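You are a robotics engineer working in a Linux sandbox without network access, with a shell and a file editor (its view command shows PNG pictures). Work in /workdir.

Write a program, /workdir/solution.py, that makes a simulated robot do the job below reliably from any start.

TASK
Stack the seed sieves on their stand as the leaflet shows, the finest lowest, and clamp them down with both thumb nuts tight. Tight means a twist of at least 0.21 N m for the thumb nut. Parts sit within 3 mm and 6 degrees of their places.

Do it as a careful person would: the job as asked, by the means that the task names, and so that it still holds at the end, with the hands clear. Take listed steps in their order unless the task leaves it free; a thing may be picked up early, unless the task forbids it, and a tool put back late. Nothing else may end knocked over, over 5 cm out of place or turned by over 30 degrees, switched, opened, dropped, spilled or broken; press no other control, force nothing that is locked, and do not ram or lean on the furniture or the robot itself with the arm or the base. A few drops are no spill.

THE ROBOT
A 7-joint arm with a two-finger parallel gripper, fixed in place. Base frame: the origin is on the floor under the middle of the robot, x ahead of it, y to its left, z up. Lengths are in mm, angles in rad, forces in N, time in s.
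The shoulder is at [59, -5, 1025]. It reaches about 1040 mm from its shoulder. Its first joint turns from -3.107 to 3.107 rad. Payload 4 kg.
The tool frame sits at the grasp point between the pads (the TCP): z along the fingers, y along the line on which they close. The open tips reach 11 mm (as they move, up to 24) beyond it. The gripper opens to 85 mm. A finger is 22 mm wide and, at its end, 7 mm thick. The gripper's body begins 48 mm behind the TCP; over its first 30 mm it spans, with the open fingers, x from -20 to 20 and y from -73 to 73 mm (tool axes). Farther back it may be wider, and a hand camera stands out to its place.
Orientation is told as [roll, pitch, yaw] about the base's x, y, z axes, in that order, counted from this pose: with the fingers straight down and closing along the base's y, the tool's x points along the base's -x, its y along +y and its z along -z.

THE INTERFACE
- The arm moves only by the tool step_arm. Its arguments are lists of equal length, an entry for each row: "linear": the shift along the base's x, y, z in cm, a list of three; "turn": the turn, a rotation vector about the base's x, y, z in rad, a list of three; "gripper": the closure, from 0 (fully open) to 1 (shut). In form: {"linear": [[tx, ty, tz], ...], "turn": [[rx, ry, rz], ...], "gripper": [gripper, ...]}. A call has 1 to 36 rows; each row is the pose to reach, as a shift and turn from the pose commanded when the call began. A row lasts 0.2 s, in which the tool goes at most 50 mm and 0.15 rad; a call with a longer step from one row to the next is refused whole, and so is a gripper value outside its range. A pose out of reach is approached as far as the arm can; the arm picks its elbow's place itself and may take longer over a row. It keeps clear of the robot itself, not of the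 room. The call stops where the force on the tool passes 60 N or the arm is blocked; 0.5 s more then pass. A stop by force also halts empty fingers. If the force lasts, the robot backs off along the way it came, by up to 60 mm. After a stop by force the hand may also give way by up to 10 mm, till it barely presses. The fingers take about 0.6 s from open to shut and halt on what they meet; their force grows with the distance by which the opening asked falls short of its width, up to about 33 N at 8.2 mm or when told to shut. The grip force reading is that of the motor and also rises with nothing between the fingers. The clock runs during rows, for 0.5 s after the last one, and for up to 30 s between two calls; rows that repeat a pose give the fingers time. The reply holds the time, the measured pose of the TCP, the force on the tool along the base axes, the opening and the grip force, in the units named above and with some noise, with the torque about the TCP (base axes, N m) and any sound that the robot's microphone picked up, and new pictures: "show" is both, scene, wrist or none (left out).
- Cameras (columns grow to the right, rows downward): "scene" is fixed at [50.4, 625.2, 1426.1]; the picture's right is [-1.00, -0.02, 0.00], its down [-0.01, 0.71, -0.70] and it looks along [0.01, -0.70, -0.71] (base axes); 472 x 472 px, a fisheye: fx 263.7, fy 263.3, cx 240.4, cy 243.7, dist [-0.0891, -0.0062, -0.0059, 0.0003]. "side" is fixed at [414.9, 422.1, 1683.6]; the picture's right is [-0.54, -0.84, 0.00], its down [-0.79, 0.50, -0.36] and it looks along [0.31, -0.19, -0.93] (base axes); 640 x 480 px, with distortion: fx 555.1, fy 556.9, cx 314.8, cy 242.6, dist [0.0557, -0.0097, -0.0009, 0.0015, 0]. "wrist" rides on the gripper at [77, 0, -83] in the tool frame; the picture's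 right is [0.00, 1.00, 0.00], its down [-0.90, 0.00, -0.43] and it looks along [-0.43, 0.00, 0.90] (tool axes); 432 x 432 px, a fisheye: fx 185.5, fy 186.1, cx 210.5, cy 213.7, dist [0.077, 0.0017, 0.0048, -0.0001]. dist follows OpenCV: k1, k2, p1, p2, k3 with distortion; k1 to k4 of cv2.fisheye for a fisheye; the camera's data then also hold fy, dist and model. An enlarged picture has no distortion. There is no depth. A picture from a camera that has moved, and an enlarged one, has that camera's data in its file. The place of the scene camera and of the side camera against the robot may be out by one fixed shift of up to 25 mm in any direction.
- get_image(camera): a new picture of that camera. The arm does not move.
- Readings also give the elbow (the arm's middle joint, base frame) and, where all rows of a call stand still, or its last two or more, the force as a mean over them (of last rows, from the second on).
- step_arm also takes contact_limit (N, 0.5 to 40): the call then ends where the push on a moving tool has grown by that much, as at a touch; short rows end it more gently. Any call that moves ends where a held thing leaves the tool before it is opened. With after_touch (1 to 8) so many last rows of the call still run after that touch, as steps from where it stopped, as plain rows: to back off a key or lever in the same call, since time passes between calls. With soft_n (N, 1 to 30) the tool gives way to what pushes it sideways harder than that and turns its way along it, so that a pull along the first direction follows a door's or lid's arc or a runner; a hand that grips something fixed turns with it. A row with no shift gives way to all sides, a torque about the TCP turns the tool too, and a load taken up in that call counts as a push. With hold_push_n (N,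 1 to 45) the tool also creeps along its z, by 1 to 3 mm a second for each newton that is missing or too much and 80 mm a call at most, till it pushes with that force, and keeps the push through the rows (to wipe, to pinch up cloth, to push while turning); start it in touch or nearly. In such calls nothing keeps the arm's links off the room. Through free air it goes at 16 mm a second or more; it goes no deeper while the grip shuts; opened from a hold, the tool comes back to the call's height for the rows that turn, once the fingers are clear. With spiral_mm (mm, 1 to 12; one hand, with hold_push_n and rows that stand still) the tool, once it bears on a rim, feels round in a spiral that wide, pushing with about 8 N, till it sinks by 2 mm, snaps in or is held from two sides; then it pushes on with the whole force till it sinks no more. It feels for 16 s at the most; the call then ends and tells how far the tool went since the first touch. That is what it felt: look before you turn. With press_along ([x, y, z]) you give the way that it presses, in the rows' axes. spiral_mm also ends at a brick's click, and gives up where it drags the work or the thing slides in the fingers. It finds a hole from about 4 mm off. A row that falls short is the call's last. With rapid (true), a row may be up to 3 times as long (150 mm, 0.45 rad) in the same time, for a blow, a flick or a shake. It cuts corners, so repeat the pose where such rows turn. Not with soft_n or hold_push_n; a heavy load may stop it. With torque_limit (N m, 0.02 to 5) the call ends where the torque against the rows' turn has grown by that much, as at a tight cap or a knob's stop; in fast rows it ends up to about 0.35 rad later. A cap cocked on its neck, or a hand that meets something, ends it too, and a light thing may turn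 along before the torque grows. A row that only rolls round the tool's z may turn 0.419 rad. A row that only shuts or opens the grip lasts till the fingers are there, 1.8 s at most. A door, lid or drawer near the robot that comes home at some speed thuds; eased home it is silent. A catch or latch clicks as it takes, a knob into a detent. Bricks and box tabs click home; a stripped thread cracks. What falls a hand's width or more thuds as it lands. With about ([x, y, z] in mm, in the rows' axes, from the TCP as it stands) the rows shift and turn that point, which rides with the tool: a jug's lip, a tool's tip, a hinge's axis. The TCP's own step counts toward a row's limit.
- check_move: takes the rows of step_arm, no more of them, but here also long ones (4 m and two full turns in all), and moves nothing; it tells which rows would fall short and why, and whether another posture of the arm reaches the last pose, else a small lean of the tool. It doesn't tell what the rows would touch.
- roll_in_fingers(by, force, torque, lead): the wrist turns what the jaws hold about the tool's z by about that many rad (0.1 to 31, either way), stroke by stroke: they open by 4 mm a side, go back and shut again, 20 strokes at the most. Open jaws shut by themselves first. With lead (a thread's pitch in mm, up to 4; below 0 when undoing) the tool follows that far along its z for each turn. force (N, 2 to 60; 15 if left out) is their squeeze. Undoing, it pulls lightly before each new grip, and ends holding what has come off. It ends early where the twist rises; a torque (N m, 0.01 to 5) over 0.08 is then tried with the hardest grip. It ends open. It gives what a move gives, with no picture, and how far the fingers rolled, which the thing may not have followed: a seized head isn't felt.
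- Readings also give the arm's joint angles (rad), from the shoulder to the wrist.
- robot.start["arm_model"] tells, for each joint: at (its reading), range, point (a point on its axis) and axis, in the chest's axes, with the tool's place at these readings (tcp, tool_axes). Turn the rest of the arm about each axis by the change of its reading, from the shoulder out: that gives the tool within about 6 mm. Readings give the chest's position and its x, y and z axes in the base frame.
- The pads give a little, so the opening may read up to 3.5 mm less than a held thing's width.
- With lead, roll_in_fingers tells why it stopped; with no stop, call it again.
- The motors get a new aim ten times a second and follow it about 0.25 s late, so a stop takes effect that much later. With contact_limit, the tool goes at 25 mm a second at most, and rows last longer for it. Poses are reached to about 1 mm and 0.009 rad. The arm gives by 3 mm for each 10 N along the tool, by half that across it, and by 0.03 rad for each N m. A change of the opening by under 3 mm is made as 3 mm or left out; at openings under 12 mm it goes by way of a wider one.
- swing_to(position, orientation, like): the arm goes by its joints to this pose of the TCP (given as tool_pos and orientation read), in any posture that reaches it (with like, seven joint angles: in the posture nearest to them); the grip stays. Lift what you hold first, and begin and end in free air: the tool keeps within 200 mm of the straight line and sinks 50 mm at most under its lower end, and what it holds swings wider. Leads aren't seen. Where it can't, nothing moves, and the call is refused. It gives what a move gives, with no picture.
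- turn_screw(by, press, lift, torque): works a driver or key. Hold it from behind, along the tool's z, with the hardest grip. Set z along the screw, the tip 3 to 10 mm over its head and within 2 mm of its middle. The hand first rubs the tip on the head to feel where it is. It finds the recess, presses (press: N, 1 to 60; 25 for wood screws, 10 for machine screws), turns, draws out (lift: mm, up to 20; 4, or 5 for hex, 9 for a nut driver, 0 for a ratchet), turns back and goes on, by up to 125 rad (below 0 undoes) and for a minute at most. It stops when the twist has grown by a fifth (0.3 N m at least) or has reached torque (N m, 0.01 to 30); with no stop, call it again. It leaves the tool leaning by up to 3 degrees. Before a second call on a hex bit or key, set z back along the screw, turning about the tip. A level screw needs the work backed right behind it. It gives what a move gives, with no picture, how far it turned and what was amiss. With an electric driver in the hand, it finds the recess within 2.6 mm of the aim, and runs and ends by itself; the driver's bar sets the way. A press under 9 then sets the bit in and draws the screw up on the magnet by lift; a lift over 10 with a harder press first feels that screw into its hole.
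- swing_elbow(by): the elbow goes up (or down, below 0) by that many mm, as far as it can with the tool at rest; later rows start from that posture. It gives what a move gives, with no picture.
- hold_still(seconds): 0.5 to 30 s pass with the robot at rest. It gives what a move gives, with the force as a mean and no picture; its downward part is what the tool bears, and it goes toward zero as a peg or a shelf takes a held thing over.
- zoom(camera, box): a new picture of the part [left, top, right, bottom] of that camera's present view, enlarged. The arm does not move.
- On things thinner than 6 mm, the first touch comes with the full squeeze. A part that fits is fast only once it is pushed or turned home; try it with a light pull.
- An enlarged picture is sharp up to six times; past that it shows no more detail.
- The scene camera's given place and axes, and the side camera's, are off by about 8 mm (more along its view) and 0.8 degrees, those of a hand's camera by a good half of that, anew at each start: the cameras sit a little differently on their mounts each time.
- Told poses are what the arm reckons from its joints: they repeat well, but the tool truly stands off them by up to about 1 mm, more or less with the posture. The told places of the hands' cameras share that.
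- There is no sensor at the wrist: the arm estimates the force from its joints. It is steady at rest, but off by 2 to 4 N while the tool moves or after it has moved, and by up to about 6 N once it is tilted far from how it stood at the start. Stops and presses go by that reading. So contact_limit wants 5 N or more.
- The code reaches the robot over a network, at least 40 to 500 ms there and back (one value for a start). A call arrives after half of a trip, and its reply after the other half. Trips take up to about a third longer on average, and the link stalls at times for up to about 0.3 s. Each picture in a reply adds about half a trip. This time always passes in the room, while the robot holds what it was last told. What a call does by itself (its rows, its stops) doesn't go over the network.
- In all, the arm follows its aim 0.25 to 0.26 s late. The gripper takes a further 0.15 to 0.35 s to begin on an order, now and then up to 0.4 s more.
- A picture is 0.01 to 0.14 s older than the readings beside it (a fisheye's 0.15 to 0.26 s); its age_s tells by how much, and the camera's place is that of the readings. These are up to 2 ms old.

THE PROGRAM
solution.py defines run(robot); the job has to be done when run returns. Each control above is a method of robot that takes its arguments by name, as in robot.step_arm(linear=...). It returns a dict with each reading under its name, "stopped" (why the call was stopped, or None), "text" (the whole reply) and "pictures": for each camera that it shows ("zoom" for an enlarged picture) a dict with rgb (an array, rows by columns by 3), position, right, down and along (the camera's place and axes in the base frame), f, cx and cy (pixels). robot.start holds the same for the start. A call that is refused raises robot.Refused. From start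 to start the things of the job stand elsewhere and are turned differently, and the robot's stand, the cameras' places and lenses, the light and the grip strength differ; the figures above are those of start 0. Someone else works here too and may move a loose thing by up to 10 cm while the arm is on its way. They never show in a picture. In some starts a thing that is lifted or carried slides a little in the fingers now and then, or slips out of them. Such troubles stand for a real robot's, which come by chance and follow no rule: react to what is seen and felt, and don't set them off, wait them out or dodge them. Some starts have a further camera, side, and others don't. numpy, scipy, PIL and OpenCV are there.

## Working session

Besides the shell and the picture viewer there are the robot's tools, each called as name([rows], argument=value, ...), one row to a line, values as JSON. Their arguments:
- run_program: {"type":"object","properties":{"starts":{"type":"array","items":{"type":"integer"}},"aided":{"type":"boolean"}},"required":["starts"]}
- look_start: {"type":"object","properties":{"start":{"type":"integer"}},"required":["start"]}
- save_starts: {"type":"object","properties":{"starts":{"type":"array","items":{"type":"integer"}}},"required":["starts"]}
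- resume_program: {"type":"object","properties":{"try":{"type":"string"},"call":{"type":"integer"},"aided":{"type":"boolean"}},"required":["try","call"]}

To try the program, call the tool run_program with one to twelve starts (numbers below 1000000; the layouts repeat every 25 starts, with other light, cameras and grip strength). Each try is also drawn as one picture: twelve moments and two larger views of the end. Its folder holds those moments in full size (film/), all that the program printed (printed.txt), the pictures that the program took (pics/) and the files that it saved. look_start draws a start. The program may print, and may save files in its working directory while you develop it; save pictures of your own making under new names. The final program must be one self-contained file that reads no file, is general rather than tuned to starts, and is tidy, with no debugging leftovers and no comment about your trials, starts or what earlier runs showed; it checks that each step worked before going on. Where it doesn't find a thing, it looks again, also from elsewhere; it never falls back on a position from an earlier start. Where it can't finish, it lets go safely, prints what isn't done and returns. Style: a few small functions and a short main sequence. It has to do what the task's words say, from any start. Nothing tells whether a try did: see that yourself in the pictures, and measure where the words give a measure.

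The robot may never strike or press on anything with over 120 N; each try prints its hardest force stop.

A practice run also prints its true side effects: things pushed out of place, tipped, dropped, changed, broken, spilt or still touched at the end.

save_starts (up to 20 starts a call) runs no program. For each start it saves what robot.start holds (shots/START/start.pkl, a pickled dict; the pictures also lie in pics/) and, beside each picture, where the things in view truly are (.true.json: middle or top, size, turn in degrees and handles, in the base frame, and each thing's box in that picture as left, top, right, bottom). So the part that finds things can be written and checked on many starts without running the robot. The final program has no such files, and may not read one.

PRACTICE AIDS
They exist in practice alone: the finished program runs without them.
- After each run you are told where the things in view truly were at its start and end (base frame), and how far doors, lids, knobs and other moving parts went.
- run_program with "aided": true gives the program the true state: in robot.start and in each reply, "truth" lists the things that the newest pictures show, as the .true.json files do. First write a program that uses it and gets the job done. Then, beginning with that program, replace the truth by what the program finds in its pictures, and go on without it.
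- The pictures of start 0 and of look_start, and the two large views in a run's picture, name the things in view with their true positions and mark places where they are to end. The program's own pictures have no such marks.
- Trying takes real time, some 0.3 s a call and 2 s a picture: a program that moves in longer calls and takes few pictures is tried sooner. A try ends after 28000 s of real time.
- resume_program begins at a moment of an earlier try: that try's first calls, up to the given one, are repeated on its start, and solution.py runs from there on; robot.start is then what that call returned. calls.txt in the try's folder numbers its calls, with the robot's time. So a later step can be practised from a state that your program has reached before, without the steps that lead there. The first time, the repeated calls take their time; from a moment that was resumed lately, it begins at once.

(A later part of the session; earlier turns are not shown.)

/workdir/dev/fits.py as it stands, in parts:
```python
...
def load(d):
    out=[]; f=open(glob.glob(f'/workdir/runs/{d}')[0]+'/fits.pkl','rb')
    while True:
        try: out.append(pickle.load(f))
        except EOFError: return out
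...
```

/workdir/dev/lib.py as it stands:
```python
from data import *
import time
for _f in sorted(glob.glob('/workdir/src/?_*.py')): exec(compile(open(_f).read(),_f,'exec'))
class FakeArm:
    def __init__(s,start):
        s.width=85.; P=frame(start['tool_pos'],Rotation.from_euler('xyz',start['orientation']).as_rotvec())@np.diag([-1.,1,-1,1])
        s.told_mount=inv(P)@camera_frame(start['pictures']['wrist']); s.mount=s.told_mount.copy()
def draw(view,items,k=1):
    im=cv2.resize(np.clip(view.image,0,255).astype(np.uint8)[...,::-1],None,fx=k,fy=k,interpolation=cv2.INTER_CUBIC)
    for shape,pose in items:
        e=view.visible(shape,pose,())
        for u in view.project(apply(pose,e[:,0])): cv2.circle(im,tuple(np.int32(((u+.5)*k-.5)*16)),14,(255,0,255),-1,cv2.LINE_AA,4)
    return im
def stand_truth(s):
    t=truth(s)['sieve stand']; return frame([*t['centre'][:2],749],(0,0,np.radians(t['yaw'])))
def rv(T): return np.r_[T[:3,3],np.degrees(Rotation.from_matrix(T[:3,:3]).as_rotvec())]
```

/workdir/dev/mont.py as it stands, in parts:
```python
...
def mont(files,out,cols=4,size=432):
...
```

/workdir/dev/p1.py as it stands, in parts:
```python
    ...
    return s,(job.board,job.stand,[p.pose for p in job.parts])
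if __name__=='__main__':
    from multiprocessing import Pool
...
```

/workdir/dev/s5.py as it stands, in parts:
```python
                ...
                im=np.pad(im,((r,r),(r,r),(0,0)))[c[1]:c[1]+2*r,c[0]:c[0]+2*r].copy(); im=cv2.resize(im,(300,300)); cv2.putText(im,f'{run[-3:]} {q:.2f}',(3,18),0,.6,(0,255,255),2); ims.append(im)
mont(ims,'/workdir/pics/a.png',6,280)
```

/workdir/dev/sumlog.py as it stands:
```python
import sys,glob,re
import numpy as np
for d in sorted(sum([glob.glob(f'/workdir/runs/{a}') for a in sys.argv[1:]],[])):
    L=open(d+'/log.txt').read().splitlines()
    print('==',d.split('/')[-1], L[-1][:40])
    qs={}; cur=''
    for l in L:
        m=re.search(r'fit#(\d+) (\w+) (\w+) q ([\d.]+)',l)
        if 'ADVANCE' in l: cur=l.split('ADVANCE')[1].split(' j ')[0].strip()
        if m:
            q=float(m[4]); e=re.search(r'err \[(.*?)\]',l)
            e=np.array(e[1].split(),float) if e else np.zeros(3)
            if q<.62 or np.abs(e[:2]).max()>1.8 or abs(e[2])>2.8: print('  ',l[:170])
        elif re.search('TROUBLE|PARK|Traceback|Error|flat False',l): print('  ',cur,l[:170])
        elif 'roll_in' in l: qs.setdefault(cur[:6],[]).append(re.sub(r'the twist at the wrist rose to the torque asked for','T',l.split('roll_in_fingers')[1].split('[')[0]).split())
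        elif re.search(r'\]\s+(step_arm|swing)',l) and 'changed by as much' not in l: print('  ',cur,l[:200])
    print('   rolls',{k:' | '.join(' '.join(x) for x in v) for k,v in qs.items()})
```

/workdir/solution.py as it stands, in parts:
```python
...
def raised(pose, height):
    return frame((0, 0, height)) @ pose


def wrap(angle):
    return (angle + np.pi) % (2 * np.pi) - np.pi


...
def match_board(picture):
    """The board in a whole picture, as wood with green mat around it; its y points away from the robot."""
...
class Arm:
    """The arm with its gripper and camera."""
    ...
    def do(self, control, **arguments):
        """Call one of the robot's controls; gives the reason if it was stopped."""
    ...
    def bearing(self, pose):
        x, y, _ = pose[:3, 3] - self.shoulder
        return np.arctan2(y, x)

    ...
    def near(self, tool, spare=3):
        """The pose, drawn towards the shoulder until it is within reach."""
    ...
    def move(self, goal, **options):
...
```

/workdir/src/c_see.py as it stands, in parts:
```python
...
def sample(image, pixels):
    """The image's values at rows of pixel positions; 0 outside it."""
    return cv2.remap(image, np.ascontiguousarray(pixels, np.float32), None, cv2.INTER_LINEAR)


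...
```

run_program(starts=[250,254,255,258,263,264,265,266,268,269,270,271], aided=true)

```text
start 250: the program crashed; ended at 5 s after 4 calls; force stops 0; side effects: none; picture: runs/031_start250/film.png
truly, at the start (base frame, mm): sieve stand middle [679.0, 240.0, 842.0], turned -90.0 degrees; catch pan middle [622.0, 385.0, 764.0], turned -63.0 degrees; blue sieve middle [659.0, -15.0, 764.0], turned 154.0 degrees; green sieve middle [797.0, 446.0, 764.0], turned 29.0 degrees; yellow sieve middle [577.0, 231.0, 764.0], turned 178.0 degrees; red sieve middle [772.0, 361.0, 764.0], turned 96.0 degrees; sieve lid middle [709.0, 105.0, 761.0], turned -90.0 degrees; clamp bar middle [781.0, 15.0, 755.0], turned -83.0 degrees; thumb nut middle [519.0, 424.0, 749.0], turned -55.0 degrees; thumb nut middle [576.0, 134.0, 757.0], turned -136.0 degrees
truly, at the end (base frame, mm): sieve stand middle [679.0, 240.0, 842.0], turned -90.0 degrees; catch pan middle [622.0, 385.0, 764.0], turned -63.0 degrees; blue sieve middle [659.0, -15.0, 764.0], turned 154.0 degrees; green sieve middle [797.0, 446.0, 764.0], turned 29.0 degrees; yellow sieve middle [577.0, 231.0, 764.0], turned 178.0 degrees; red sieve middle [772.0, 361.0, 764.0], turned 96.0 degrees; sieve lid middle [709.0, 105.0, 761.0], turned -90.0 degrees; clamp bar middle [781.0, 15.0, 755.0], turned -83.0 degrees; thumb nut middle [519.0, 424.0, 749.0], turned -55.0 degrees; thumb nut middle [576.0, 134.0, 757.0], turned -136.0 degrees
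Stopped: it found no way there; nothing moved. Not done: catch pan, blue sieve, green sieve, yellow sieve, red sieve, lid, clamp bar, first thumb nut, second thumb nut
Traceback (most recent call last):
  File "solution.py", line 1314, in run
    try: _run(_Robot(robot))
         ~~~~^^^^^^^^^^^^^^^
  File "solution.py", line 1225, in run
    job.withdraw()
    ~~~~~~~~~~~~^^
  File "solution.py", line 1205, in withdraw
    self.get_clear()
    ~~~~~~~~~~~~~~^^
  File "solution.py", line 1156, in get_clear
    self.rise()
    ~~~~~~~~~^^
  File "solution.py", line 762, in rise
    for pose in self.way_up(self.arm.pose):
                ~~~~~~~~~~~^^^^^^^^^^^^^^^
  File "solution.py", line 757, in way_up
    climb = self.board[2, 3] + CRUISE - apply(tool, points)[:, 2].min()
            ~~~~~~~~~~^^^^^^
TypeError: 'NoneType' object is not subscriptable

start 254: the program ran to its end; ended at 1158 s after 464 calls; force stops 0; side effects: none; picture: runs/031_start254/film.png
truly, at the start (base frame, mm): sieve stand middle [629.0, 140.0, 842.0], turned -90.0 degrees; catch pan middle [611.0, 285.0, 764.0], turned -177.0 degrees; blue sieve middle [723.0, -59.0, 764.0], turned 34.0 degrees; green sieve middle [491.0, 98.0, 764.0], turned -178.0 degrees; yellow sieve middle [571.0, -3.0, 764.0], turned -157.0 degrees; red sieve middle [719.0, 309.0, 764.0], turned -114.0 degrees; sieve lid middle [531.0, 240.0, 761.0], turned 11.0 degrees; clamp bar middle [761.0, 151.0, 763.0], turned -62.0 degrees; thumb nut middle [486.0, 370.0, 757.0], turned -49.0 degrees; thumb nut middle [573.0, -73.0, 757.0], turned -157.0 degrees; sieve board middle [639.0, 140.0, 750.0], turned -90.0 degrees
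truly, at the end (base frame, mm): sieve stand middle [629.0, 141.0, 842.0], turned -90.0 degrees; catch pan middle [630.0, 140.0, 780.0], turned -170.0 degrees; blue sieve middle [630.0, 140.0, 804.0], turned 93.0 degrees; green sieve middle [630.0, 140.0, 828.0], turned -140.0 degrees; yellow sieve middle [630.0, 140.0, 852.0], turned -106.0 degrees; red sieve middle [630.0, 140.0, 876.0], turned -106.0 degrees; sieve lid middle [630.0, 140.0, 897.0], turned 18.0 degrees; clamp bar middle [630.0, 141.0, 916.0], turned 90.0 degrees; thumb nut middle [630.0, 197.0, 930.0], turned -78.0 degrees; thumb nut middle [629.0, 85.0, 930.0], turned -171.0 degrees; sieve board middle [639.0, 140.0, 750.0], turned -90.0 degrees
red sieve: stopped in row 5: the held thing left the tool; the commanded pose is now the measured one
The sieves are stacked and both thumb nuts are tight.

start 255: the program ran to its end; ended at 1125 s after 423 calls; force stops 0; side effects: none; picture: runs/031_start255/film.png
truly, at the start (base frame, mm): sieve stand middle [556.0, 115.0, 842.0], turned 180.0 degrees; catch pan middle [498.0, 276.0, 764.0], turned -90.0 degrees; blue sieve middle [630.0, -94.0, 764.0], turned -123.0 degrees; green sieve middle [539.0, 408.0, 764.0], turned 85.0 degrees; yellow sieve middle [498.0, 6.0, 764.0], turned -90.0 degrees; red sieve middle [611.0, 314.0, 764.0], turned 4.0 degrees; sieve lid middle [603.0, 6.0, 761.0], turned -90.0 degrees; clamp bar middle [440.0, 59.0, 755.0], turned -94.0 degrees; thumb nut middle [620.0, 404.0, 757.0], turned 33.0 degrees; thumb nut middle [507.0, -51.0, 757.0], turned -96.0 degrees; sieve board middle [583.0, 141.0, 750.0], turned -90.0 degrees
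truly, at the end (base frame, mm): sieve stand middle [556.0, 115.0, 842.0], turned 180.0 degrees; catch pan middle [557.0, 115.0, 780.0], turned -74.0 degrees; blue sieve middle [556.0, 115.0, 804.0], turned -70.0 degrees; green sieve middle [556.0, 116.0, 828.0], turned 86.0 degrees; yellow sieve middle [556.0, 115.0, 852.0], turned -131.0 degrees; red sieve middle [557.0, 115.0, 876.0], turned -14.0 degrees; sieve lid middle [557.0, 115.0, 897.0], turned -83.0 degrees; clamp bar middle [555.0, 114.0, 916.0], turned 0.0 degrees; thumb nut middle [500.0, 115.0, 930.0], turned -8.0 degrees; thumb nut middle [612.0, 115.0, 930.0], turned -37.0 degrees; sieve board middle [583.0, 141.0, 750.0], turned -90.0 degrees
The sieves are stacked and both thumb nuts are tight.

start 258: the program ran to its end; ended at 1368 s after 526 calls; force stops 0; side effects: none; picture: runs/031_start258/film.png
truly, at the start (base frame, mm): sieve stand middle [729.0, 40.0, 842.0], turned -90.0 degrees; catch pan middle [654.0, 175.0, 764.0], turned -90.0 degrees; blue sieve middle [738.0, -194.0, 764.0], turned -157.0 degrees; green sieve middle [574.0, 253.0, 762.0], turned 77.0 degrees; yellow sieve middle [630.0, -44.0, 764.0], turned -165.0 degrees; red sieve middle [737.0, 181.0, 764.0], turned -54.0 degrees; sieve lid middle [759.0, -95.0, 761.0], turned -90.0 degrees; clamp bar middle [872.0, 126.0, 762.0], turned -111.0 degrees; thumb nut middle [740.0, 325.0, 749.0], turned -111.0 degrees; thumb nut middle [662.0, -121.0, 757.0], turned -72.0 degrees; sieve board middle [739.0, 40.0, 750.0], turned -90.0 degrees
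truly, at the end (base frame, mm): sieve stand middle [729.0, 40.0, 842.0], turned -90.0 degrees; catch pan middle [729.0, 40.0, 780.0], turned -151.0 degrees; blue sieve middle [729.0, 39.0, 804.0], turned -90.0 degrees; green sieve middle [729.0, 40.0, 828.0], turned 122.0 degrees; yellow sieve middle [729.0, 40.0, 852.0], turned -99.0 degrees; red sieve middle [729.0, 40.0, 876.0], turned -40.0 degrees; sieve lid middle [729.0, 40.0, 897.0], turned -77.0 degrees; clamp bar middle [730.0, 41.0, 916.0], turned -89.0 degrees; thumb nut middle [729.0, 96.0, 930.0], turned 164.0 degrees; thumb nut middle [729.0, -16.0, 930.0], turned -69.0 degrees; sieve board middle [739.0, 40.0, 750.0], turned -90.0 degrees
yellow sieve: it is not where it was
yellow sieve: it is not where it was
The sieves are stacked and both thumb nuts are tight.

start 263: the program ran to its end; ended at 1122 s after 422 calls; force stops 0; side effects: none; picture: runs/031_start263/film.png
truly, at the start (base frame, mm): sieve stand middle [539.0, 247.0, 842.0], turned -45.0 degrees; catch pan middle [406.0, 310.0, 764.0], turned 137.0 degrees; blue sieve middle [740.0, 119.0, 764.0], turned 38.0 degrees; green sieve middle [266.0, 327.0, 764.0], turned -135.0 degrees; yellow sieve middle [573.0, 75.0, 764.0], turned 59.0 degrees; red sieve middle [425.0, 428.0, 764.0], turned 145.0 degrees; sieve lid middle [611.0, 148.0, 761.0], turned -43.0 degrees; clamp bar middle [653.0, 338.0, 762.0], turned 149.0 degrees; thumb nut middle [504.0, 461.0, 757.0], turned -151.0 degrees; thumb nut middle [661.0, 87.0, 757.0], turned -18.0 degrees; sieve board middle [546.0, 254.0, 750.0], turned -45.0 degrees
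truly, at the end (base frame, mm): sieve stand middle [539.0, 247.0, 842.0], turned -45.0 degrees; catch pan middle [539.0, 247.0, 780.0], turned 96.0 degrees; blue sieve middle [540.0, 247.0, 804.0], turned 35.0 degrees; green sieve middle [540.0, 248.0, 828.0], turned 168.0 degrees; yellow sieve middle [540.0, 248.0, 852.0], turned 55.0 degrees; red sieve middle [539.0, 248.0, 876.0], turned 88.0 degrees; sieve lid middle [539.0, 247.0, 897.0], turned -20.0 degrees; clamp bar middle [539.0, 248.0, 916.0], turned 135.0 degrees; thumb nut middle [499.0, 286.0, 930.0], turned 178.0 degrees; thumb nut middle [578.0, 207.0, 930.0], turned -27.0 degrees; sieve board middle [546.0, 254.0, 750.0], turned -45.0 degrees
The sieves are stacked and both thumb nuts are tight.

start 264: the program ran to its end; ended at 1317 s after 536 calls; force stops 0; side effects: none; picture: runs/031_start264/film.png
truly, at the start (base frame, mm): sieve stand middle [679.0, 140.0, 842.0], turned -90.0 degrees; catch pan middle [646.0, 283.0, 764.0], turned 2.0 degrees; blue sieve middle [598.0, -38.0, 764.0], turned 33.0 degrees; green sieve middle [521.0, 408.0, 762.0], turned -119.0 degrees; yellow sieve middle [577.0, 98.0, 764.0], turned -10.0 degrees; red sieve middle [759.0, 317.0, 764.0], turned 158.0 degrees; sieve lid middle [709.0, 5.0, 761.0], turned -90.0 degrees; clamp bar middle [820.0, 69.0, 762.0], turned -81.0 degrees; thumb nut middle [567.0, 178.0, 757.0], turned 48.0 degrees; thumb nut middle [688.0, -90.0, 757.0], turned 133.0 degrees; sieve board middle [689.0, 140.0, 750.0], turned -90.0 degrees
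truly, at the end (base frame, mm): sieve stand middle [679.0, 140.0, 842.0], turned -90.0 degrees; catch pan middle [680.0, 140.0, 780.0], turned 28.0 degrees; blue sieve middle [679.0, 140.0, 804.0], turned 76.0 degrees; green sieve middle [679.0, 141.0, 828.0], turned -72.0 degrees; yellow sieve middle [678.0, 141.0, 852.0], turned 29.0 degrees; red sieve middle [679.0, 141.0, 876.0], turned -166.0 degrees; sieve lid middle [679.0, 142.0, 897.0], turned -64.0 degrees; clamp bar middle [680.0, 141.0, 916.0], turned 90.0 degrees; thumb nut middle [679.0, 196.0, 930.0], turned 29.0 degrees; thumb nut middle [679.0, 84.0, 930.0], turned 132.0 degrees; sieve board middle [689.0, 140.0, 750.0], turned -90.0 degrees
catch pan: stopped in row 5: the held thing left the tool; the commanded pose is now the measured one
lid: it is not where it was
The sieves are stacked and both thumb nuts are tight.

start 265: the program ran to its end; ended at 1263 s after 462 calls; force stops 0; side effects: none; picture: runs/031_start265/film.png
truly, at the start (base frame, mm): sieve stand middle [225.0, -523.0, 842.0], turned -135.0 degrees; catch pan middle [218.0, -381.0, 764.0], turned -173.0 degrees; blue sieve middle [94.0, -588.0, 764.0], turned 42.0 degrees; green sieve middle [87.0, -462.0, 764.0], turned -39.0 degrees; yellow sieve middle [39.0, -686.0, 764.0], turned 112.0 degrees; red sieve middle [416.0, -418.0, 764.0], turned 22.0 degrees; sieve lid middle [151.0, -639.0, 761.0], turned -135.0 degrees; clamp bar middle [287.0, -665.0, 760.0], turned -146.0 degrees; thumb nut middle [453.0, -538.0, 755.0], turned -84.0 degrees; thumb nut middle [13.0, -597.0, 757.0], turned 131.0 degrees; sieve board middle [233.0, -530.0, 750.0], turned -135.0 degrees
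truly, at the end (base frame, mm): sieve stand middle [226.0, -522.0, 842.0], turned -135.0 degrees; catch pan middle [226.0, -522.0, 780.0], turned -170.0 degrees; blue sieve middle [226.0, -522.0, 804.0], turned 36.0 degrees; green sieve middle [226.0, -522.0, 828.0], turned -42.0 degrees; yellow sieve middle [226.0, -522.0, 852.0], turned 120.0 degrees; red sieve middle [227.0, -522.0, 876.0], turned -10.0 degrees; sieve lid middle [227.0, -522.0, 897.0], turned -140.0 degrees; clamp bar middle [226.0, -522.0, 916.0], turned -135.0 degrees; thumb nut middle [186.0, -562.0, 930.0], turned -126.0 degrees; thumb nut middle [265.0, -483.0, 930.0], turned 153.0 degrees; sieve board middle [233.0, -530.0, 750.0], turned -135.0 degrees
The sieves are stacked and both thumb nuts are tight.

start 266: the program ran to its end; ended at 1245 s after 467 calls; force stops 0; side effects: none; picture: runs/031_start266/film.png
truly, at the start (base frame, mm): sieve stand middle [532.0, 308.0, 842.0], turned -46.0 degrees; catch pan middle [348.0, 349.0, 764.0], turned -178.0 degrees; blue sieve middle [704.0, 158.0, 764.0], turned -161.0 degrees; green sieve middle [323.0, 492.0, 763.0], turned -72.0 degrees; yellow sieve middle [518.0, 180.0, 764.0], turned -146.0 degrees; red sieve middle [470.0, 450.0, 764.0], turned -46.0 degrees; sieve lid middle [665.0, 248.0, 761.0], turned -150.0 degrees; clamp bar middle [654.0, 422.0, 755.0], turned -29.0 degrees; thumb nut middle [445.0, 541.0, 757.0], turned -4.0 degrees; thumb nut middle [616.0, 105.0, 757.0], turned -143.0 degrees; sieve board middle [539.0, 315.0, 750.0], turned -46.0 degrees
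truly, at the end (base frame, mm): sieve stand middle [531.0, 308.0, 842.0], turned -46.0 degrees; catch pan middle [531.0, 308.0, 780.0], turned 127.0 degrees; blue sieve middle [531.0, 308.0, 804.0], turned -179.0 degrees; green sieve middle [531.0, 308.0, 828.0], turned 149.0 degrees; yellow sieve middle [531.0, 309.0, 852.0], turned -165.0 degrees; red sieve middle [531.0, 308.0, 876.0], turned -84.0 degrees; sieve lid middle [531.0, 309.0, 897.0], turned -141.0 degrees; clamp bar middle [531.0, 308.0, 916.0], turned -46.0 degrees; thumb nut middle [570.0, 268.0, 930.0], turned -89.0 degrees; thumb nut middle [492.0, 348.0, 930.0], turned -127.0 degrees; sieve board middle [539.0, 315.0, 750.0], turned -46.0 degrees
catch pan: it is not where it was
The sieves are stacked and both thumb nuts are tight.

start 268: the program ran to its end; ended at 1375 s after 516 calls; force stops 0; side effects: none; picture: runs/031_start268/film.png
truly, at the start (base frame, mm): sieve stand middle [629.0, 190.0, 842.0], turned -90.0 degrees; catch pan middle [528.0, 357.0, 764.0], turned 7.0 degrees; blue sieve middle [680.0, -51.0, 764.0], turned 84.0 degrees; green sieve middle [514.0, 245.0, 764.0], turned -180.0 degrees; yellow sieve middle [531.0, 12.0, 764.0], turned 165.0 degrees; red sieve middle [645.0, 326.0, 764.0], turned -131.0 degrees; sieve lid middle [722.0, 46.0, 761.0], turned 135.0 degrees; clamp bar middle [755.0, 212.0, 765.0], turned 110.0 degrees; thumb nut middle [550.0, 434.0, 757.0], turned -99.0 degrees; thumb nut middle [534.0, -64.0, 757.0], turned 93.0 degrees
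truly, at the end (base frame, mm): sieve stand middle [629.0, 190.0, 842.0], turned -90.0 degrees; catch pan middle [629.0, 190.0, 780.0], turned 5.0 degrees; blue sieve middle [629.0, 190.0, 804.0], turned 141.0 degrees; green sieve middle [629.0, 190.0, 828.0], turned -168.0 degrees; yellow sieve middle [629.0, 190.0, 852.0], turned -146.0 degrees; red sieve middle [628.0, 190.0, 876.0], turned -117.0 degrees; sieve lid middle [629.0, 189.0, 897.0], turned 171.0 degrees; clamp bar middle [629.0, 191.0, 916.0], turned -90.0 degrees; thumb nut middle [629.0, 246.0, 930.0], turned -116.0 degrees; thumb nut middle [630.0, 134.0, 930.0], turned 134.0 degrees; sieve board middle [639.0, 190.0, 750.0], turned -90.0 degrees
second thumb nut: stopped in row 5: the held thing left the tool; the commanded pose is now the measured one
The sieves are stacked and both thumb nuts are tight.

start 269: the program ran to its end; ended at 1127 s after 440 calls; force stops 0; side effects: none; picture: runs/031_start269/film.png
truly, at the start (base frame, mm): sieve stand middle [629.0, 190.0, 842.0], turned -90.0 degrees; catch pan middle [562.0, 318.0, 764.0], turned -179.0 degrees; blue sieve middle [530.0, 86.0, 764.0], turned 94.0 degrees; green sieve middle [580.0, 437.0, 764.0], turned -6.0 degrees; yellow sieve middle [531.0, 178.0, 764.0], turned -91.0 degrees; red sieve middle [691.0, 369.0, 764.0], turned 96.0 degrees; sieve lid middle [659.0, 55.0, 761.0], turned -90.0 degrees; clamp bar middle [787.0, 68.0, 755.0], turned 117.0 degrees; thumb nut middle [486.0, 375.0, 757.0], turned 90.0 degrees; thumb nut middle [603.0, -4.0, 757.0], turned -9.0 degrees; clear tube middle [726.0, -225.0, 806.0], turned -90.0 degrees; walnut peg middle [748.0, -285.0, 790.0], turned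 -90.0 degrees; clear tube middle [786.0, -225.0, 806.0], turned -90.0 degrees
truly, at the end (base frame, mm): sieve stand middle [629.0, 190.0, 842.0], turned -90.0 degrees; catch pan middle [630.0, 190.0, 780.0], turned -159.0 degrees; blue sieve middle [629.0, 190.0, 804.0], turned 133.0 degrees; green sieve middle [629.0, 190.0, 828.0], turned -3.0 degrees; yellow sieve middle [629.0, 190.0, 852.0], turned -65.0 degrees; red sieve middle [629.0, 190.0, 876.0], turned 114.0 degrees; sieve lid middle [630.0, 190.0, 897.0], turned -58.0 degrees; clamp bar middle [630.0, 191.0, 916.0], turned -90.0 degrees; thumb nut middle [629.0, 246.0, 930.0], turned 53.0 degrees; thumb nut middle [629.0, 134.0, 930.0], turned -10.0 degrees; sieve board middle [639.0, 190.0, 750.0], turned -90.0 degrees
catch pan: stopped in row 6: the held thing left the tool; the commanded pose is now the measured one
The sieves are stacked and both thumb nuts are tight.

start 270: the program ran to its end; ended at 1325 s after 594 calls; force stops 0; side effects: none; picture: runs/031_start270/film.png
truly, at the start (base frame, mm): sieve stand middle [495.0, 18.0, 842.0], turned -161.0 degrees; catch pan middle [570.0, 160.0, 764.0], turned 170.0 degrees; blue sieve middle [507.0, -184.0, 764.0], turned 101.0 degrees; green sieve middle [487.0, 295.0, 764.0], turned 124.0 degrees; yellow sieve middle [517.0, -95.0, 764.0], turned -90.0 degrees; red sieve middle [662.0, 175.0, 764.0], turned -60.0 degrees; sieve lid middle [652.0, -65.0, 761.0], turned -51.0 degrees; clamp bar middle [753.0, -13.0, 755.0], turned -76.0 degrees; thumb nut middle [689.0, 250.0, 757.0], turned -113.0 degrees; thumb nut middle [587.0, -166.0, 757.0], turned -131.0 degrees; clear tube middle [676.0,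 -375.0, 806.0], turned -90.0 degrees; walnut peg middle [698.0, -435.0, 790.0], turned -90.0 degrees; clear tube middle [736.0, -375.0, 806.0], turned -90.0 degrees; clear tube middle [796.0, -375.0, 806.0], turned -90.0 degrees; sieve board middle [602.0, 40.0, 750.0], turned -90.0 degrees; oak upright middle [826.0, -435.0, 821.0], turned -90.0 degrees
truly, at the end (base frame, mm): sieve stand middle [496.0, 18.0, 842.0], turned -161.0 degrees; catch pan middle [496.0, 18.0, 780.0], turned 139.0 degrees; blue sieve middle [496.0, 17.0, 804.0], turned 100.0 degrees; green sieve middle [497.0, 17.0, 828.0], turned 76.0 degrees; yellow sieve middle [497.0, 17.0, 852.0], turned -59.0 degrees; red sieve middle [497.0, 16.0, 876.0], turned -80.0 degrees; sieve lid middle [497.0, 16.0, 897.0], turned -35.0 degrees; clamp bar middle [495.0, 17.0, 916.0], turned 19.0 degrees; thumb nut middle [549.0, 36.0, 930.0], turned -136.0 degrees; thumb nut middle [443.0, 0.0, 930.0], turned -145.0 degrees; sieve board middle [602.0, 40.0, 750.0], turned -90.0 degrees
red sieve: stopped in row 5: the held thing left the tool; the commanded pose is now the measured one
first thumb nut: it is not where it was
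first thumb nut: stopped in row 4: the held thing left the tool; the commanded pose is now the measured one
The sieves are stacked and both thumb nuts are tight.

start 271: the program ran to its end; ended at 1094 s after 420 calls; force stops 0; side effects: none; picture: runs/031_start271/film.png
truly, at the start (base frame, mm): sieve stand middle [679.0, 140.0, 842.0], turned -90.0 degrees; catch pan middle [652.0, 297.0, 764.0], turned 62.0 degrees; blue sieve middle [683.0, -100.0, 764.0], turned 163.0 degrees; green sieve middle [521.0, 293.0, 762.0], turned 107.0 degrees; yellow sieve middle [663.0, -17.0, 764.0], turned -176.0 degrees; red sieve middle [746.0, 267.0, 764.0], turned -9.0 degrees; sieve lid middle [748.0, 9.0, 761.0], turned -39.0 degrees; clamp bar middle [818.0, 187.0, 763.0], turned 17.0 degrees; thumb nut middle [572.0, 180.0, 757.0], turned 55.0 degrees; thumb nut middle [595.0, -61.0, 757.0], turned 115.0 degrees; sieve board middle [689.0, 140.0, 750.0], turned -90.0 degrees
truly, at the end (base frame, mm): sieve stand middle [679.0, 140.0, 842.0], turned -90.0 degrees; catch pan middle [679.0, 140.0, 780.0], turned 68.0 degrees; blue sieve middle [680.0, 140.0, 804.0], turned -140.0 degrees; green sieve middle [679.0, 140.0, 828.0], turned 150.0 degrees; yellow sieve middle [680.0, 140.0, 852.0], turned -125.0 degrees; red sieve middle [679.0, 140.0, 876.0], turned 19.0 degrees; sieve lid middle [679.0, 139.0, 897.0], turned -3.0 degrees; clamp bar middle [679.0, 141.0, 916.0], turned 90.0 degrees; thumb nut middle [679.0, 196.0, 930.0], turned -8.0 degrees; thumb nut middle [679.0, 84.0, 930.0], turned 131.0 degrees; sieve board middle [689.0, 140.0, 750.0], turned -90.0 degrees
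The sieves are stacked and both thumb nuts are tight.
```

```bash
cd /workdir && cat runs/031_start250/all.txt | cut -c1-260; cat runs/031_start250/calls.txt; ls runs/031_start250/pics; for d in runs/031_start25[458] runs/031_start26[35] runs/025_start22[036]; do head -2 $d/all.txt | cut -c1-230; done; python dev/sumlog.py '031_start258' '031_start270' | grep -v rolls | cut -c1-175
```

```text
1 2.4 find_board step_arm 2 [ 0.   0.  17.2] [438.7, -35.3, 1124.9] [-0.002, -0.002, 0.0] [-0.4, 0.9, 0.2] [-0.16, -0.16, -0.03] 85.1 [0.918, 0.546, 1.742, 1.463, -0.548, 1.751, -2.4] None
2 3.5  step_arm 2 [0. 0. 0.] [438.8, -35.2, 1124.8] [0.0, -0.002, 0.0] [-0.4, 1.0, 0.2] [-0.16, -0.15, -0.03] 85.1 [0.918, 0.546, 1.742, 1.463, -0.548, 1.751, -2.4] None
3 4.5  step_arm 2 [0. 0. 0.] [438.8, -35.2, 1124.8] [0.0, -0.002, 0.0] [-0.5, 0.9, 0.2] [-0.16, -0.16, -0.03] 85.1 [0.918, 0.546, 1.742, 1.463, -0.548, 1.751, -2.4] None
1 2.4 s step_arm
2 3.5 s step_arm
3 4.5 s step_arm
000_scene.json
000_scene.png
000_side.json
000_side.png
000_wrist.json
000_wrist.png
1 2.5 find_board step_arm 3 [ 0.   0.  65.7] [483.1, 248.4, 1125.1] [-0.002, 0.0, 0.0] [-1.6, 0.6, 1.8] [-0.08, -0.08, -0.12] 85.3 [0.305, 0.469, -0.419, 1.033, 0.187, 1.674, 2.478] None
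2 10.4 find_board swing_to 0  [497.3, 105.1, 1124.8] [0.0, 0.0, -2.904] [-1.6, 0.6, -0.2] [-0.1, -0.03, -0.03] 85.3 [0.251, 0.328, 0.026, 1.206, -0.009, 1.607, 0.01] None
1 2.1 find_board step_arm 2 [ 0.  0. 28.] [459.9, 16.0, 1124.5] [0.0, -0.002, 0.002] [0.1, -0.7, -0.5] [-0.01, 0.15, -0.2] 85.2 [-0.791, 0.602, -1.559, 1.347, 0.613, 1.747, 2.499] None
2 10.0 find_board swing_to 0  [495.2, 115.5, 1124.5] [0.0, 0.002, -2.882] [-1.1, -1.5, -0.2] [0.0, -0.09, 0.02] 85.2 [0.232, 0.33, -0.035, 1.206, 0.012, 1.606, -0.007] None
1 2.7 find_board step_arm 3 [ 0.   0.  56.2] [459.0, -22.2, 1124.8] [0.0, -0.002, 0.0] [-0.1, -0.2, -0.3] [0.0, -0.03, -0.12] 85.1 [2.185, -0.703, 1.367, 1.403, 0.716, 1.829, 2.48] None
2 10.7 find_board swing_to 0  [509.1, 17.4, 1124.9] [0.005, 0.0, -3.102] [-0.9, -0.1, 1.6] [0.07, -0.02, -0.01] 85.1 [0.047, 0.328, 0.012, 1.208, 0.002, 1.607, 0.005] None
1 2.7 find_board step_arm 3 [ 0.   0.  49.2] [363.5, 281.5, 1124.9] [0.0, 0.0, 0.0] [-0.1, -0.5, -1.4] [0.15, 0.11, 0.06] 85.1 [0.649, 0.243, -0.131, 1.326, 0.031, 1.573, 2.367] None
2 10.3 find_board swing_to 0  [460.4, 205.0, 1125.0] [0.0, 0.0, -2.667] [-0.7, 0.2, -0.2] [-0.04, -0.06, 0.07] 85.1 [0.499, 0.326, 0.044, 1.21, -0.014, 1.606, 0.017] None
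1 3.0 find_board step_arm 4 [  0.   0. 119.] [-13.9, -459.5, 1125.0] [-0.002, 0.0, 0.0] [-1.4, 0.7, 0.5] [-0.13, -0.16, 0.04] 85.3 [-1.693, 0.367, 0.065, 1.152, -0.023, 1.623, -1.389] None
2 7.9 find_board swing_to 0  [-76.3, -429.0, 1125.4] [0.0, 0.0, 1.262] [0.9, -2.2, 1.4] [0.33, 0.08, 0.01] 85.3 [-1.845, 0.328, 0.056, 1.204, -0.019, 1.609, 0.017] None
1 2.7 find_board step_arm 4 [ 0.   0.  87.3] [457.5, -39.8, 1125.0] [0.0, 0.0, 0.0] [-1.2, -0.3, -1.7] [-0.07, -0.08, -0.16] 85.2 [2.166, -0.759, 1.295, 1.401, 0.77, 1.881, 2.464] None
2 10.5 find_board swing_to 0  [508.8, 33.0, 1124.8] [0.002, -0.002, -3.072] [-0.6, 1.0, 0.9] [-0.26, -0.04, -0.03] 85.2 [0.07, 0.33, -0.002, 1.204, 0.002, 1.609, -0.002] None
1 2.5 find_board step_arm 4 [ 0.   0.  91.8] [457.8, -292.3, 1125.2] [0.0, -0.002, 0.0] [-1.5, -1.5, 0.9] [0.26, -0.17, -0.07] 85.1 [-0.394, 0.454, 0.445, 1.045, -0.192, 1.679, -2.363] None
2 10.1 find_board swing_to 0  [425.3, 263.1, 1124.9] [0.002, -0.001, -2.522] [-1.1, -0.1, -1.2] [0.05, -0.07, -0.06] 85.1 [0.6, 0.332, -0.033, 1.203, 0.012, 1.609, -0.012] None
1 2.7 find_board step_arm 4 [ 0.   0.  88.2] [510.6, -186.0, 1124.8] [0.0, 0.0, 0.0] [-0.6, -1.0, -0.9] [0.16, -0.08, -0.13] 85.2 [-0.047, 0.457, 0.634, 1.077, -0.267, 1.682, -2.545] None
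2 10.9 find_board swing_to 0  [500.0, 95.0, 1124.9] [0.004, -0.002, -2.934] [0.2, -2.0, -0.9] [0.3, -0.11, 0.02] 85.2 [0.211, 0.33, -0.002, 1.203, 0.003, 1.609, -0.003] None
== 031_start258 [526  1368] END cpu 301
   [174   333]   fit#24 pick SIEVE q 0.20 moved [ 3.8  2.  -2.5 -2.  -3.1 -0.5] tilt 3.7 err [-5.5 25.3 -2.3] true tilt 0 yellow sieve
   yellow sieve [174   333] !!! TROUBLE in pick it is not where it was
   [214   399]   fit#26 inspect SIEVE q 0.40 moved [26.3  5.9  5.8 -4.8 18.8 -3.8] tilt 19.4 err [-1.6  2.7  6. ] true tilt 0 yellow sieve
   yellow sieve [214   399] !!! TROUBLE in inspect it is not where it was
   clamp bar [362   680]   hold [-42.9   3.3  17.4 -12.6 -11.4  -1.3] flat False 24 tool [853.6  88.6 782.9] 14.0 1s
   clamp bar [371   708] PARK clamp bar j [ 0.1  1.1  0.2  0.2 -0.2  1.6  1.1]
   [487  1114]   fit#70 check_stand STAND q 0.61 moved [ 0.6 -0.4 -0.   0.1 -0.   0.3] tilt 0.1 
== 031_start270 [594  1325] END cpu 140
   red sieve [214   382]     step_arm stopped in row 5: the held thing left the tool; the commanded pose is    [662.8, 175.3, 930.9] F [-0.8, 0.3, -0.2] w 3.6
   red sieve [214   382] !!! TROUBLE in pick stopped in row 5: the held thing left the tool; the commanded pose is now the measured one
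   [341   591]   fit#51 inspect_load BAR q 0.90 moved [ 2.7 -0.7 -0.3 -0.2 -1.7 -0. ] tilt 1.7 err [ 2.1 -0.2  1.5] true tilt 1 clamp bar
   [387   657]   fit#58 pick NUT q 0.01 moved [ 0.7 -2.9 -0.2  6.4 -2.9  0.7] tilt 8.1 err [86.8 44.5  0.8] true tilt 0 thumb nut
   first thumb nut [387   657] !!! TROUBLE in pick it is not where it was
   first thumb nut [432   719]     step_arm stopped in row 4: the held thing left the tool; the commanded pose is    [587.5, -166.2, 904.6] F [-1.0, -0.5, 0.5] w 0.0
   first thumb nut [432   719] !!! TROUBLE in pick stopped in row 4: the held thing left the tool; the commanded pose is now the measured one
```

View /workdir/runs/031_start250/film.png

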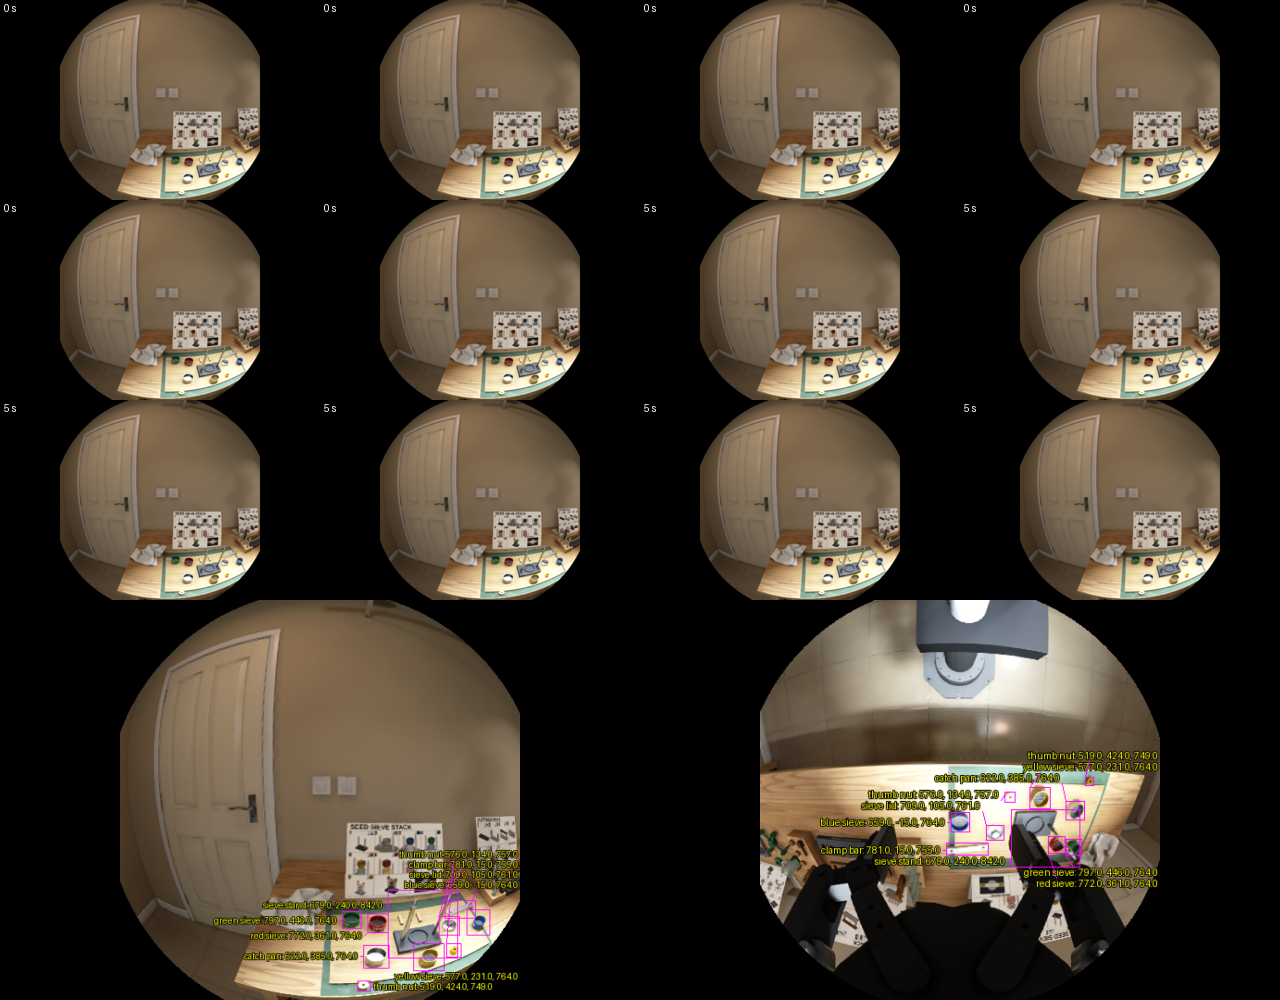

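```bash
cd /workdir && cat src/?_*.py > solution.py && cat >> solution.py <<'E'


def run(robot):
    arm = Arm(robot)
    board, score = match_board(arm.lens)
    b = arm.bearing(board); own = arm.bearing(arm.pose)
    print('board', board[:3, 3].round(), round(score, 2), 'bearing', round(b, 2), 'own', round(own, 2), arm.joints)
    arm.move(arm.near(raised(arm.pose, max(0, arm.shoulder[2] + 100 - arm.pose[2, 3]))))
    def swing(bearing, out=450, up=100, turn=0, like=True):
        position = arm.shoulder + [out * np.cos(bearing), out * np.sin(bearing), up]
        kw = dict(like=[float(wrap(bearing)), .3, 0, 1.4, 0, 1.4, turn]) if like else {}
        try:
            arm.do(robot.swing_to, position=position.tolist(), orientation=[0, 0, float(wrap(bearing + turn - np.pi))], **kw)
        except Trouble as why:
            print('refused', round(bearing, 2), out, up, turn, like, why); return False
        print('went', round(bearing, 2), out, up, turn, like, arm.joints); return True
    swing(b) or swing(b) or swing(own) or swing(own, turn=-2) or swing(own, 550, 150) or swing(own, like=False)
    swing(b)
E
```

```text
(no output)
```

run_program(starts=[250], aided=true)

```text
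start 250: the program ran to its end; ended at 11 s after 5 calls; force stops 0; side effects: none; picture: runs/032_start250/film.png
truly, at the start (base frame, mm): sieve stand middle [679.0, 240.0, 842.0], turned -90.0 degrees; catch pan middle [622.0, 385.0, 764.0], turned -63.0 degrees; blue sieve middle [659.0, -15.0, 764.0], turned 154.0 degrees; green sieve middle [797.0, 446.0, 764.0], turned 29.0 degrees; yellow sieve middle [577.0, 231.0, 764.0], turned 178.0 degrees; red sieve middle [772.0, 361.0, 764.0], turned 96.0 degrees; sieve lid middle [709.0, 105.0, 761.0], turned -90.0 degrees; clamp bar middle [781.0, 15.0, 755.0], turned -83.0 degrees; thumb nut middle [519.0, 424.0, 749.0], turned -55.0 degrees; thumb nut middle [576.0, 134.0, 757.0], turned -136.0 degrees
truly, at the end (base frame, mm): sieve stand middle [679.0, 240.0, 842.0], turned -90.0 degrees; catch pan middle [622.0, 385.0, 764.0], turned -63.0 degrees; blue sieve middle [659.0, -15.0, 764.0], turned 154.0 degrees; green sieve middle [797.0, 446.0, 764.0], turned 29.0 degrees; yellow sieve middle [577.0, 231.0, 764.0], turned 178.0 degrees; red sieve middle [772.0, 361.0, 764.0], turned 96.0 degrees; sieve lid middle [709.0, 105.0, 761.0], turned -90.0 degrees; clamp bar middle [781.0, 15.0, 755.0], turned -83.0 degrees; thumb nut middle [519.0, 424.0, 749.0], turned -55.0 degrees; thumb nut middle [576.0, 134.0, 757.0], turned -136.0 degrees; clear tube middle [776.0, -175.0, 806.0], turned -90.0 degrees
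board [-312.   79.  497.] 0.01 bearing 2.93 own -0.09 [0.925, 0.56, 1.737, 1.515, -0.559, 1.705, -2.384]
refused 2.93 450 100 0 True it found no way there; nothing moved
refused 2.93 450 100 0 True it found no way there; nothing moved
went -0.09 450 100 0 True [-0.075, 0.33, 0.031, 1.206, -0.009, 1.607, 0.012]
refused 2.93 450 100 0 True it found no way there; nothing moved
```

```bash
cd /workdir/dev && export OMP_NUM_THREADS=1 OPENBLAS_NUM_THREADS=1; cat ../runs/031_start250/pics/000_wrist.json | head -c 600; echo; ls ../runs/031_start254/pics | head -8; cat > b1.py <<'E'
from lib import *
import json,re,os
def pic(f):
    p=json.load(open(f[:-4]+'.json')); p['rgb']=cv2.imread(f)[...,::-1].copy(); return p
def dirs():
    seen={}
    for d in sorted(glob.glob('/workdir/runs/*')):
        s=int(d.split('start')[1])
        if os.path.exists(d+'/pics/000_wrist.png') and os.path.exists(d+'/pics/000_wrist.json'): seen.setdefault(s,d)
    return seen
if __name__=='__main__':
    out=[]; ims=[]
    for s,d in dirs().items():
        p=pic(d+'/pics/000_wrist.png'); b,q=match_board(p); out.append((round(q,2),s))
    print(sorted(out))
    from mont import mont
    for q,s in sorted(out)[:8]:
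        im=cv2.imread(dirs()[s]+'/pics/000_wrist.png'); cv2.putText(im,f'{s} {q}',(3,18),0,.6,(0,255,255),2); ims.append(im)
    mont(ims,'/workdir/pics/a.png',4,400)
E
timeout 570 python b1.py | sed 's/np.float64//g; s/np.float32//g; s/[()]//g'
```

```text
{"position": [362.3, -35.5, 1190.8], "right": [-0.0007, 1.0, -0.0004], "down": [0.9017, 0.0008, 0.4322], "along": [0.4322, -0.0001, -0.9017], "f": 185.5, "cx": 210.5, "cy": 213.7, "fy": 186.1, "dist": [0.077, 0.0017, 0.0048, -0.0001], "model": "fisheye", "age_s": 0.197}
000_scene.json
000_scene.png
000_side.json
000_side.png
000_wrist.json
000_wrist.png
005_wrist.json
005_wrist.png
[0.01, 250, 0.17, 74, 0.23, 216, 0.25, 231, 0.26, 103, 0.27, 60, 0.28, 63, 0.28, 172, 0.28, 237, 0.3, 58, 0.3, 66, 0.3, 149, 0.3, 167, 0.3, 219, 0.31, 213, 0.31, 224, 0.31, 269, 0.32, 51, 0.32, 223, 0.33, 102, 0.33, 265, 0.34, 50, 0.35, 101, 0.36, 122, 0.36, 131, 0.37, 40, 0.37, 64, 0.37, 69, 0.37, 117, 0.38, 59, 0.38, 115, 0.38, 235, 0.38, 258, 0.39, 70, 0.39, 112, 0.4, 53, 0.41, 65, 0.41, 137, 0.42, 266, 0.44, 5, 0.44, 142, 0.44, 242, 0.45, 0, 0.45, 9, 0.45, 218, 0.46, 234, 0.47, 165, 0.48, 268, 0.49, 100, 0.49, 236, 0.5, 72, 0.51, 162, 0.52, 1, 0.53, 61, 0.53, 147, 0.53, 174, 0.54, 55, 0.55, 19, 0.56, 220, 0.59, 111, 0.6, 110, 0.61, 27, 0.61, 221, 0.62, 56, 0.62, 71, 0.62, 204, 0.62, 205, 0.63, 263, 0.64, 8, 0.64, 62, 0.64, 124, 0.64, 226, 0.64, 228, 0.64, 264, 0.64, 271, 0.65, 54, 0.65, 255, 0.66, 52, 0.66, 106, 0.67, 4, 0.67, 73, 0.68, 135, 0.69, 227, 0.69, 232, 0.7, 107, 0.7, 270, 0.72, 67, 0.72, 214, 0.74, 156, 0.75, 57, 0.75, 254, 0.78, 109, 0.82, 215]
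```

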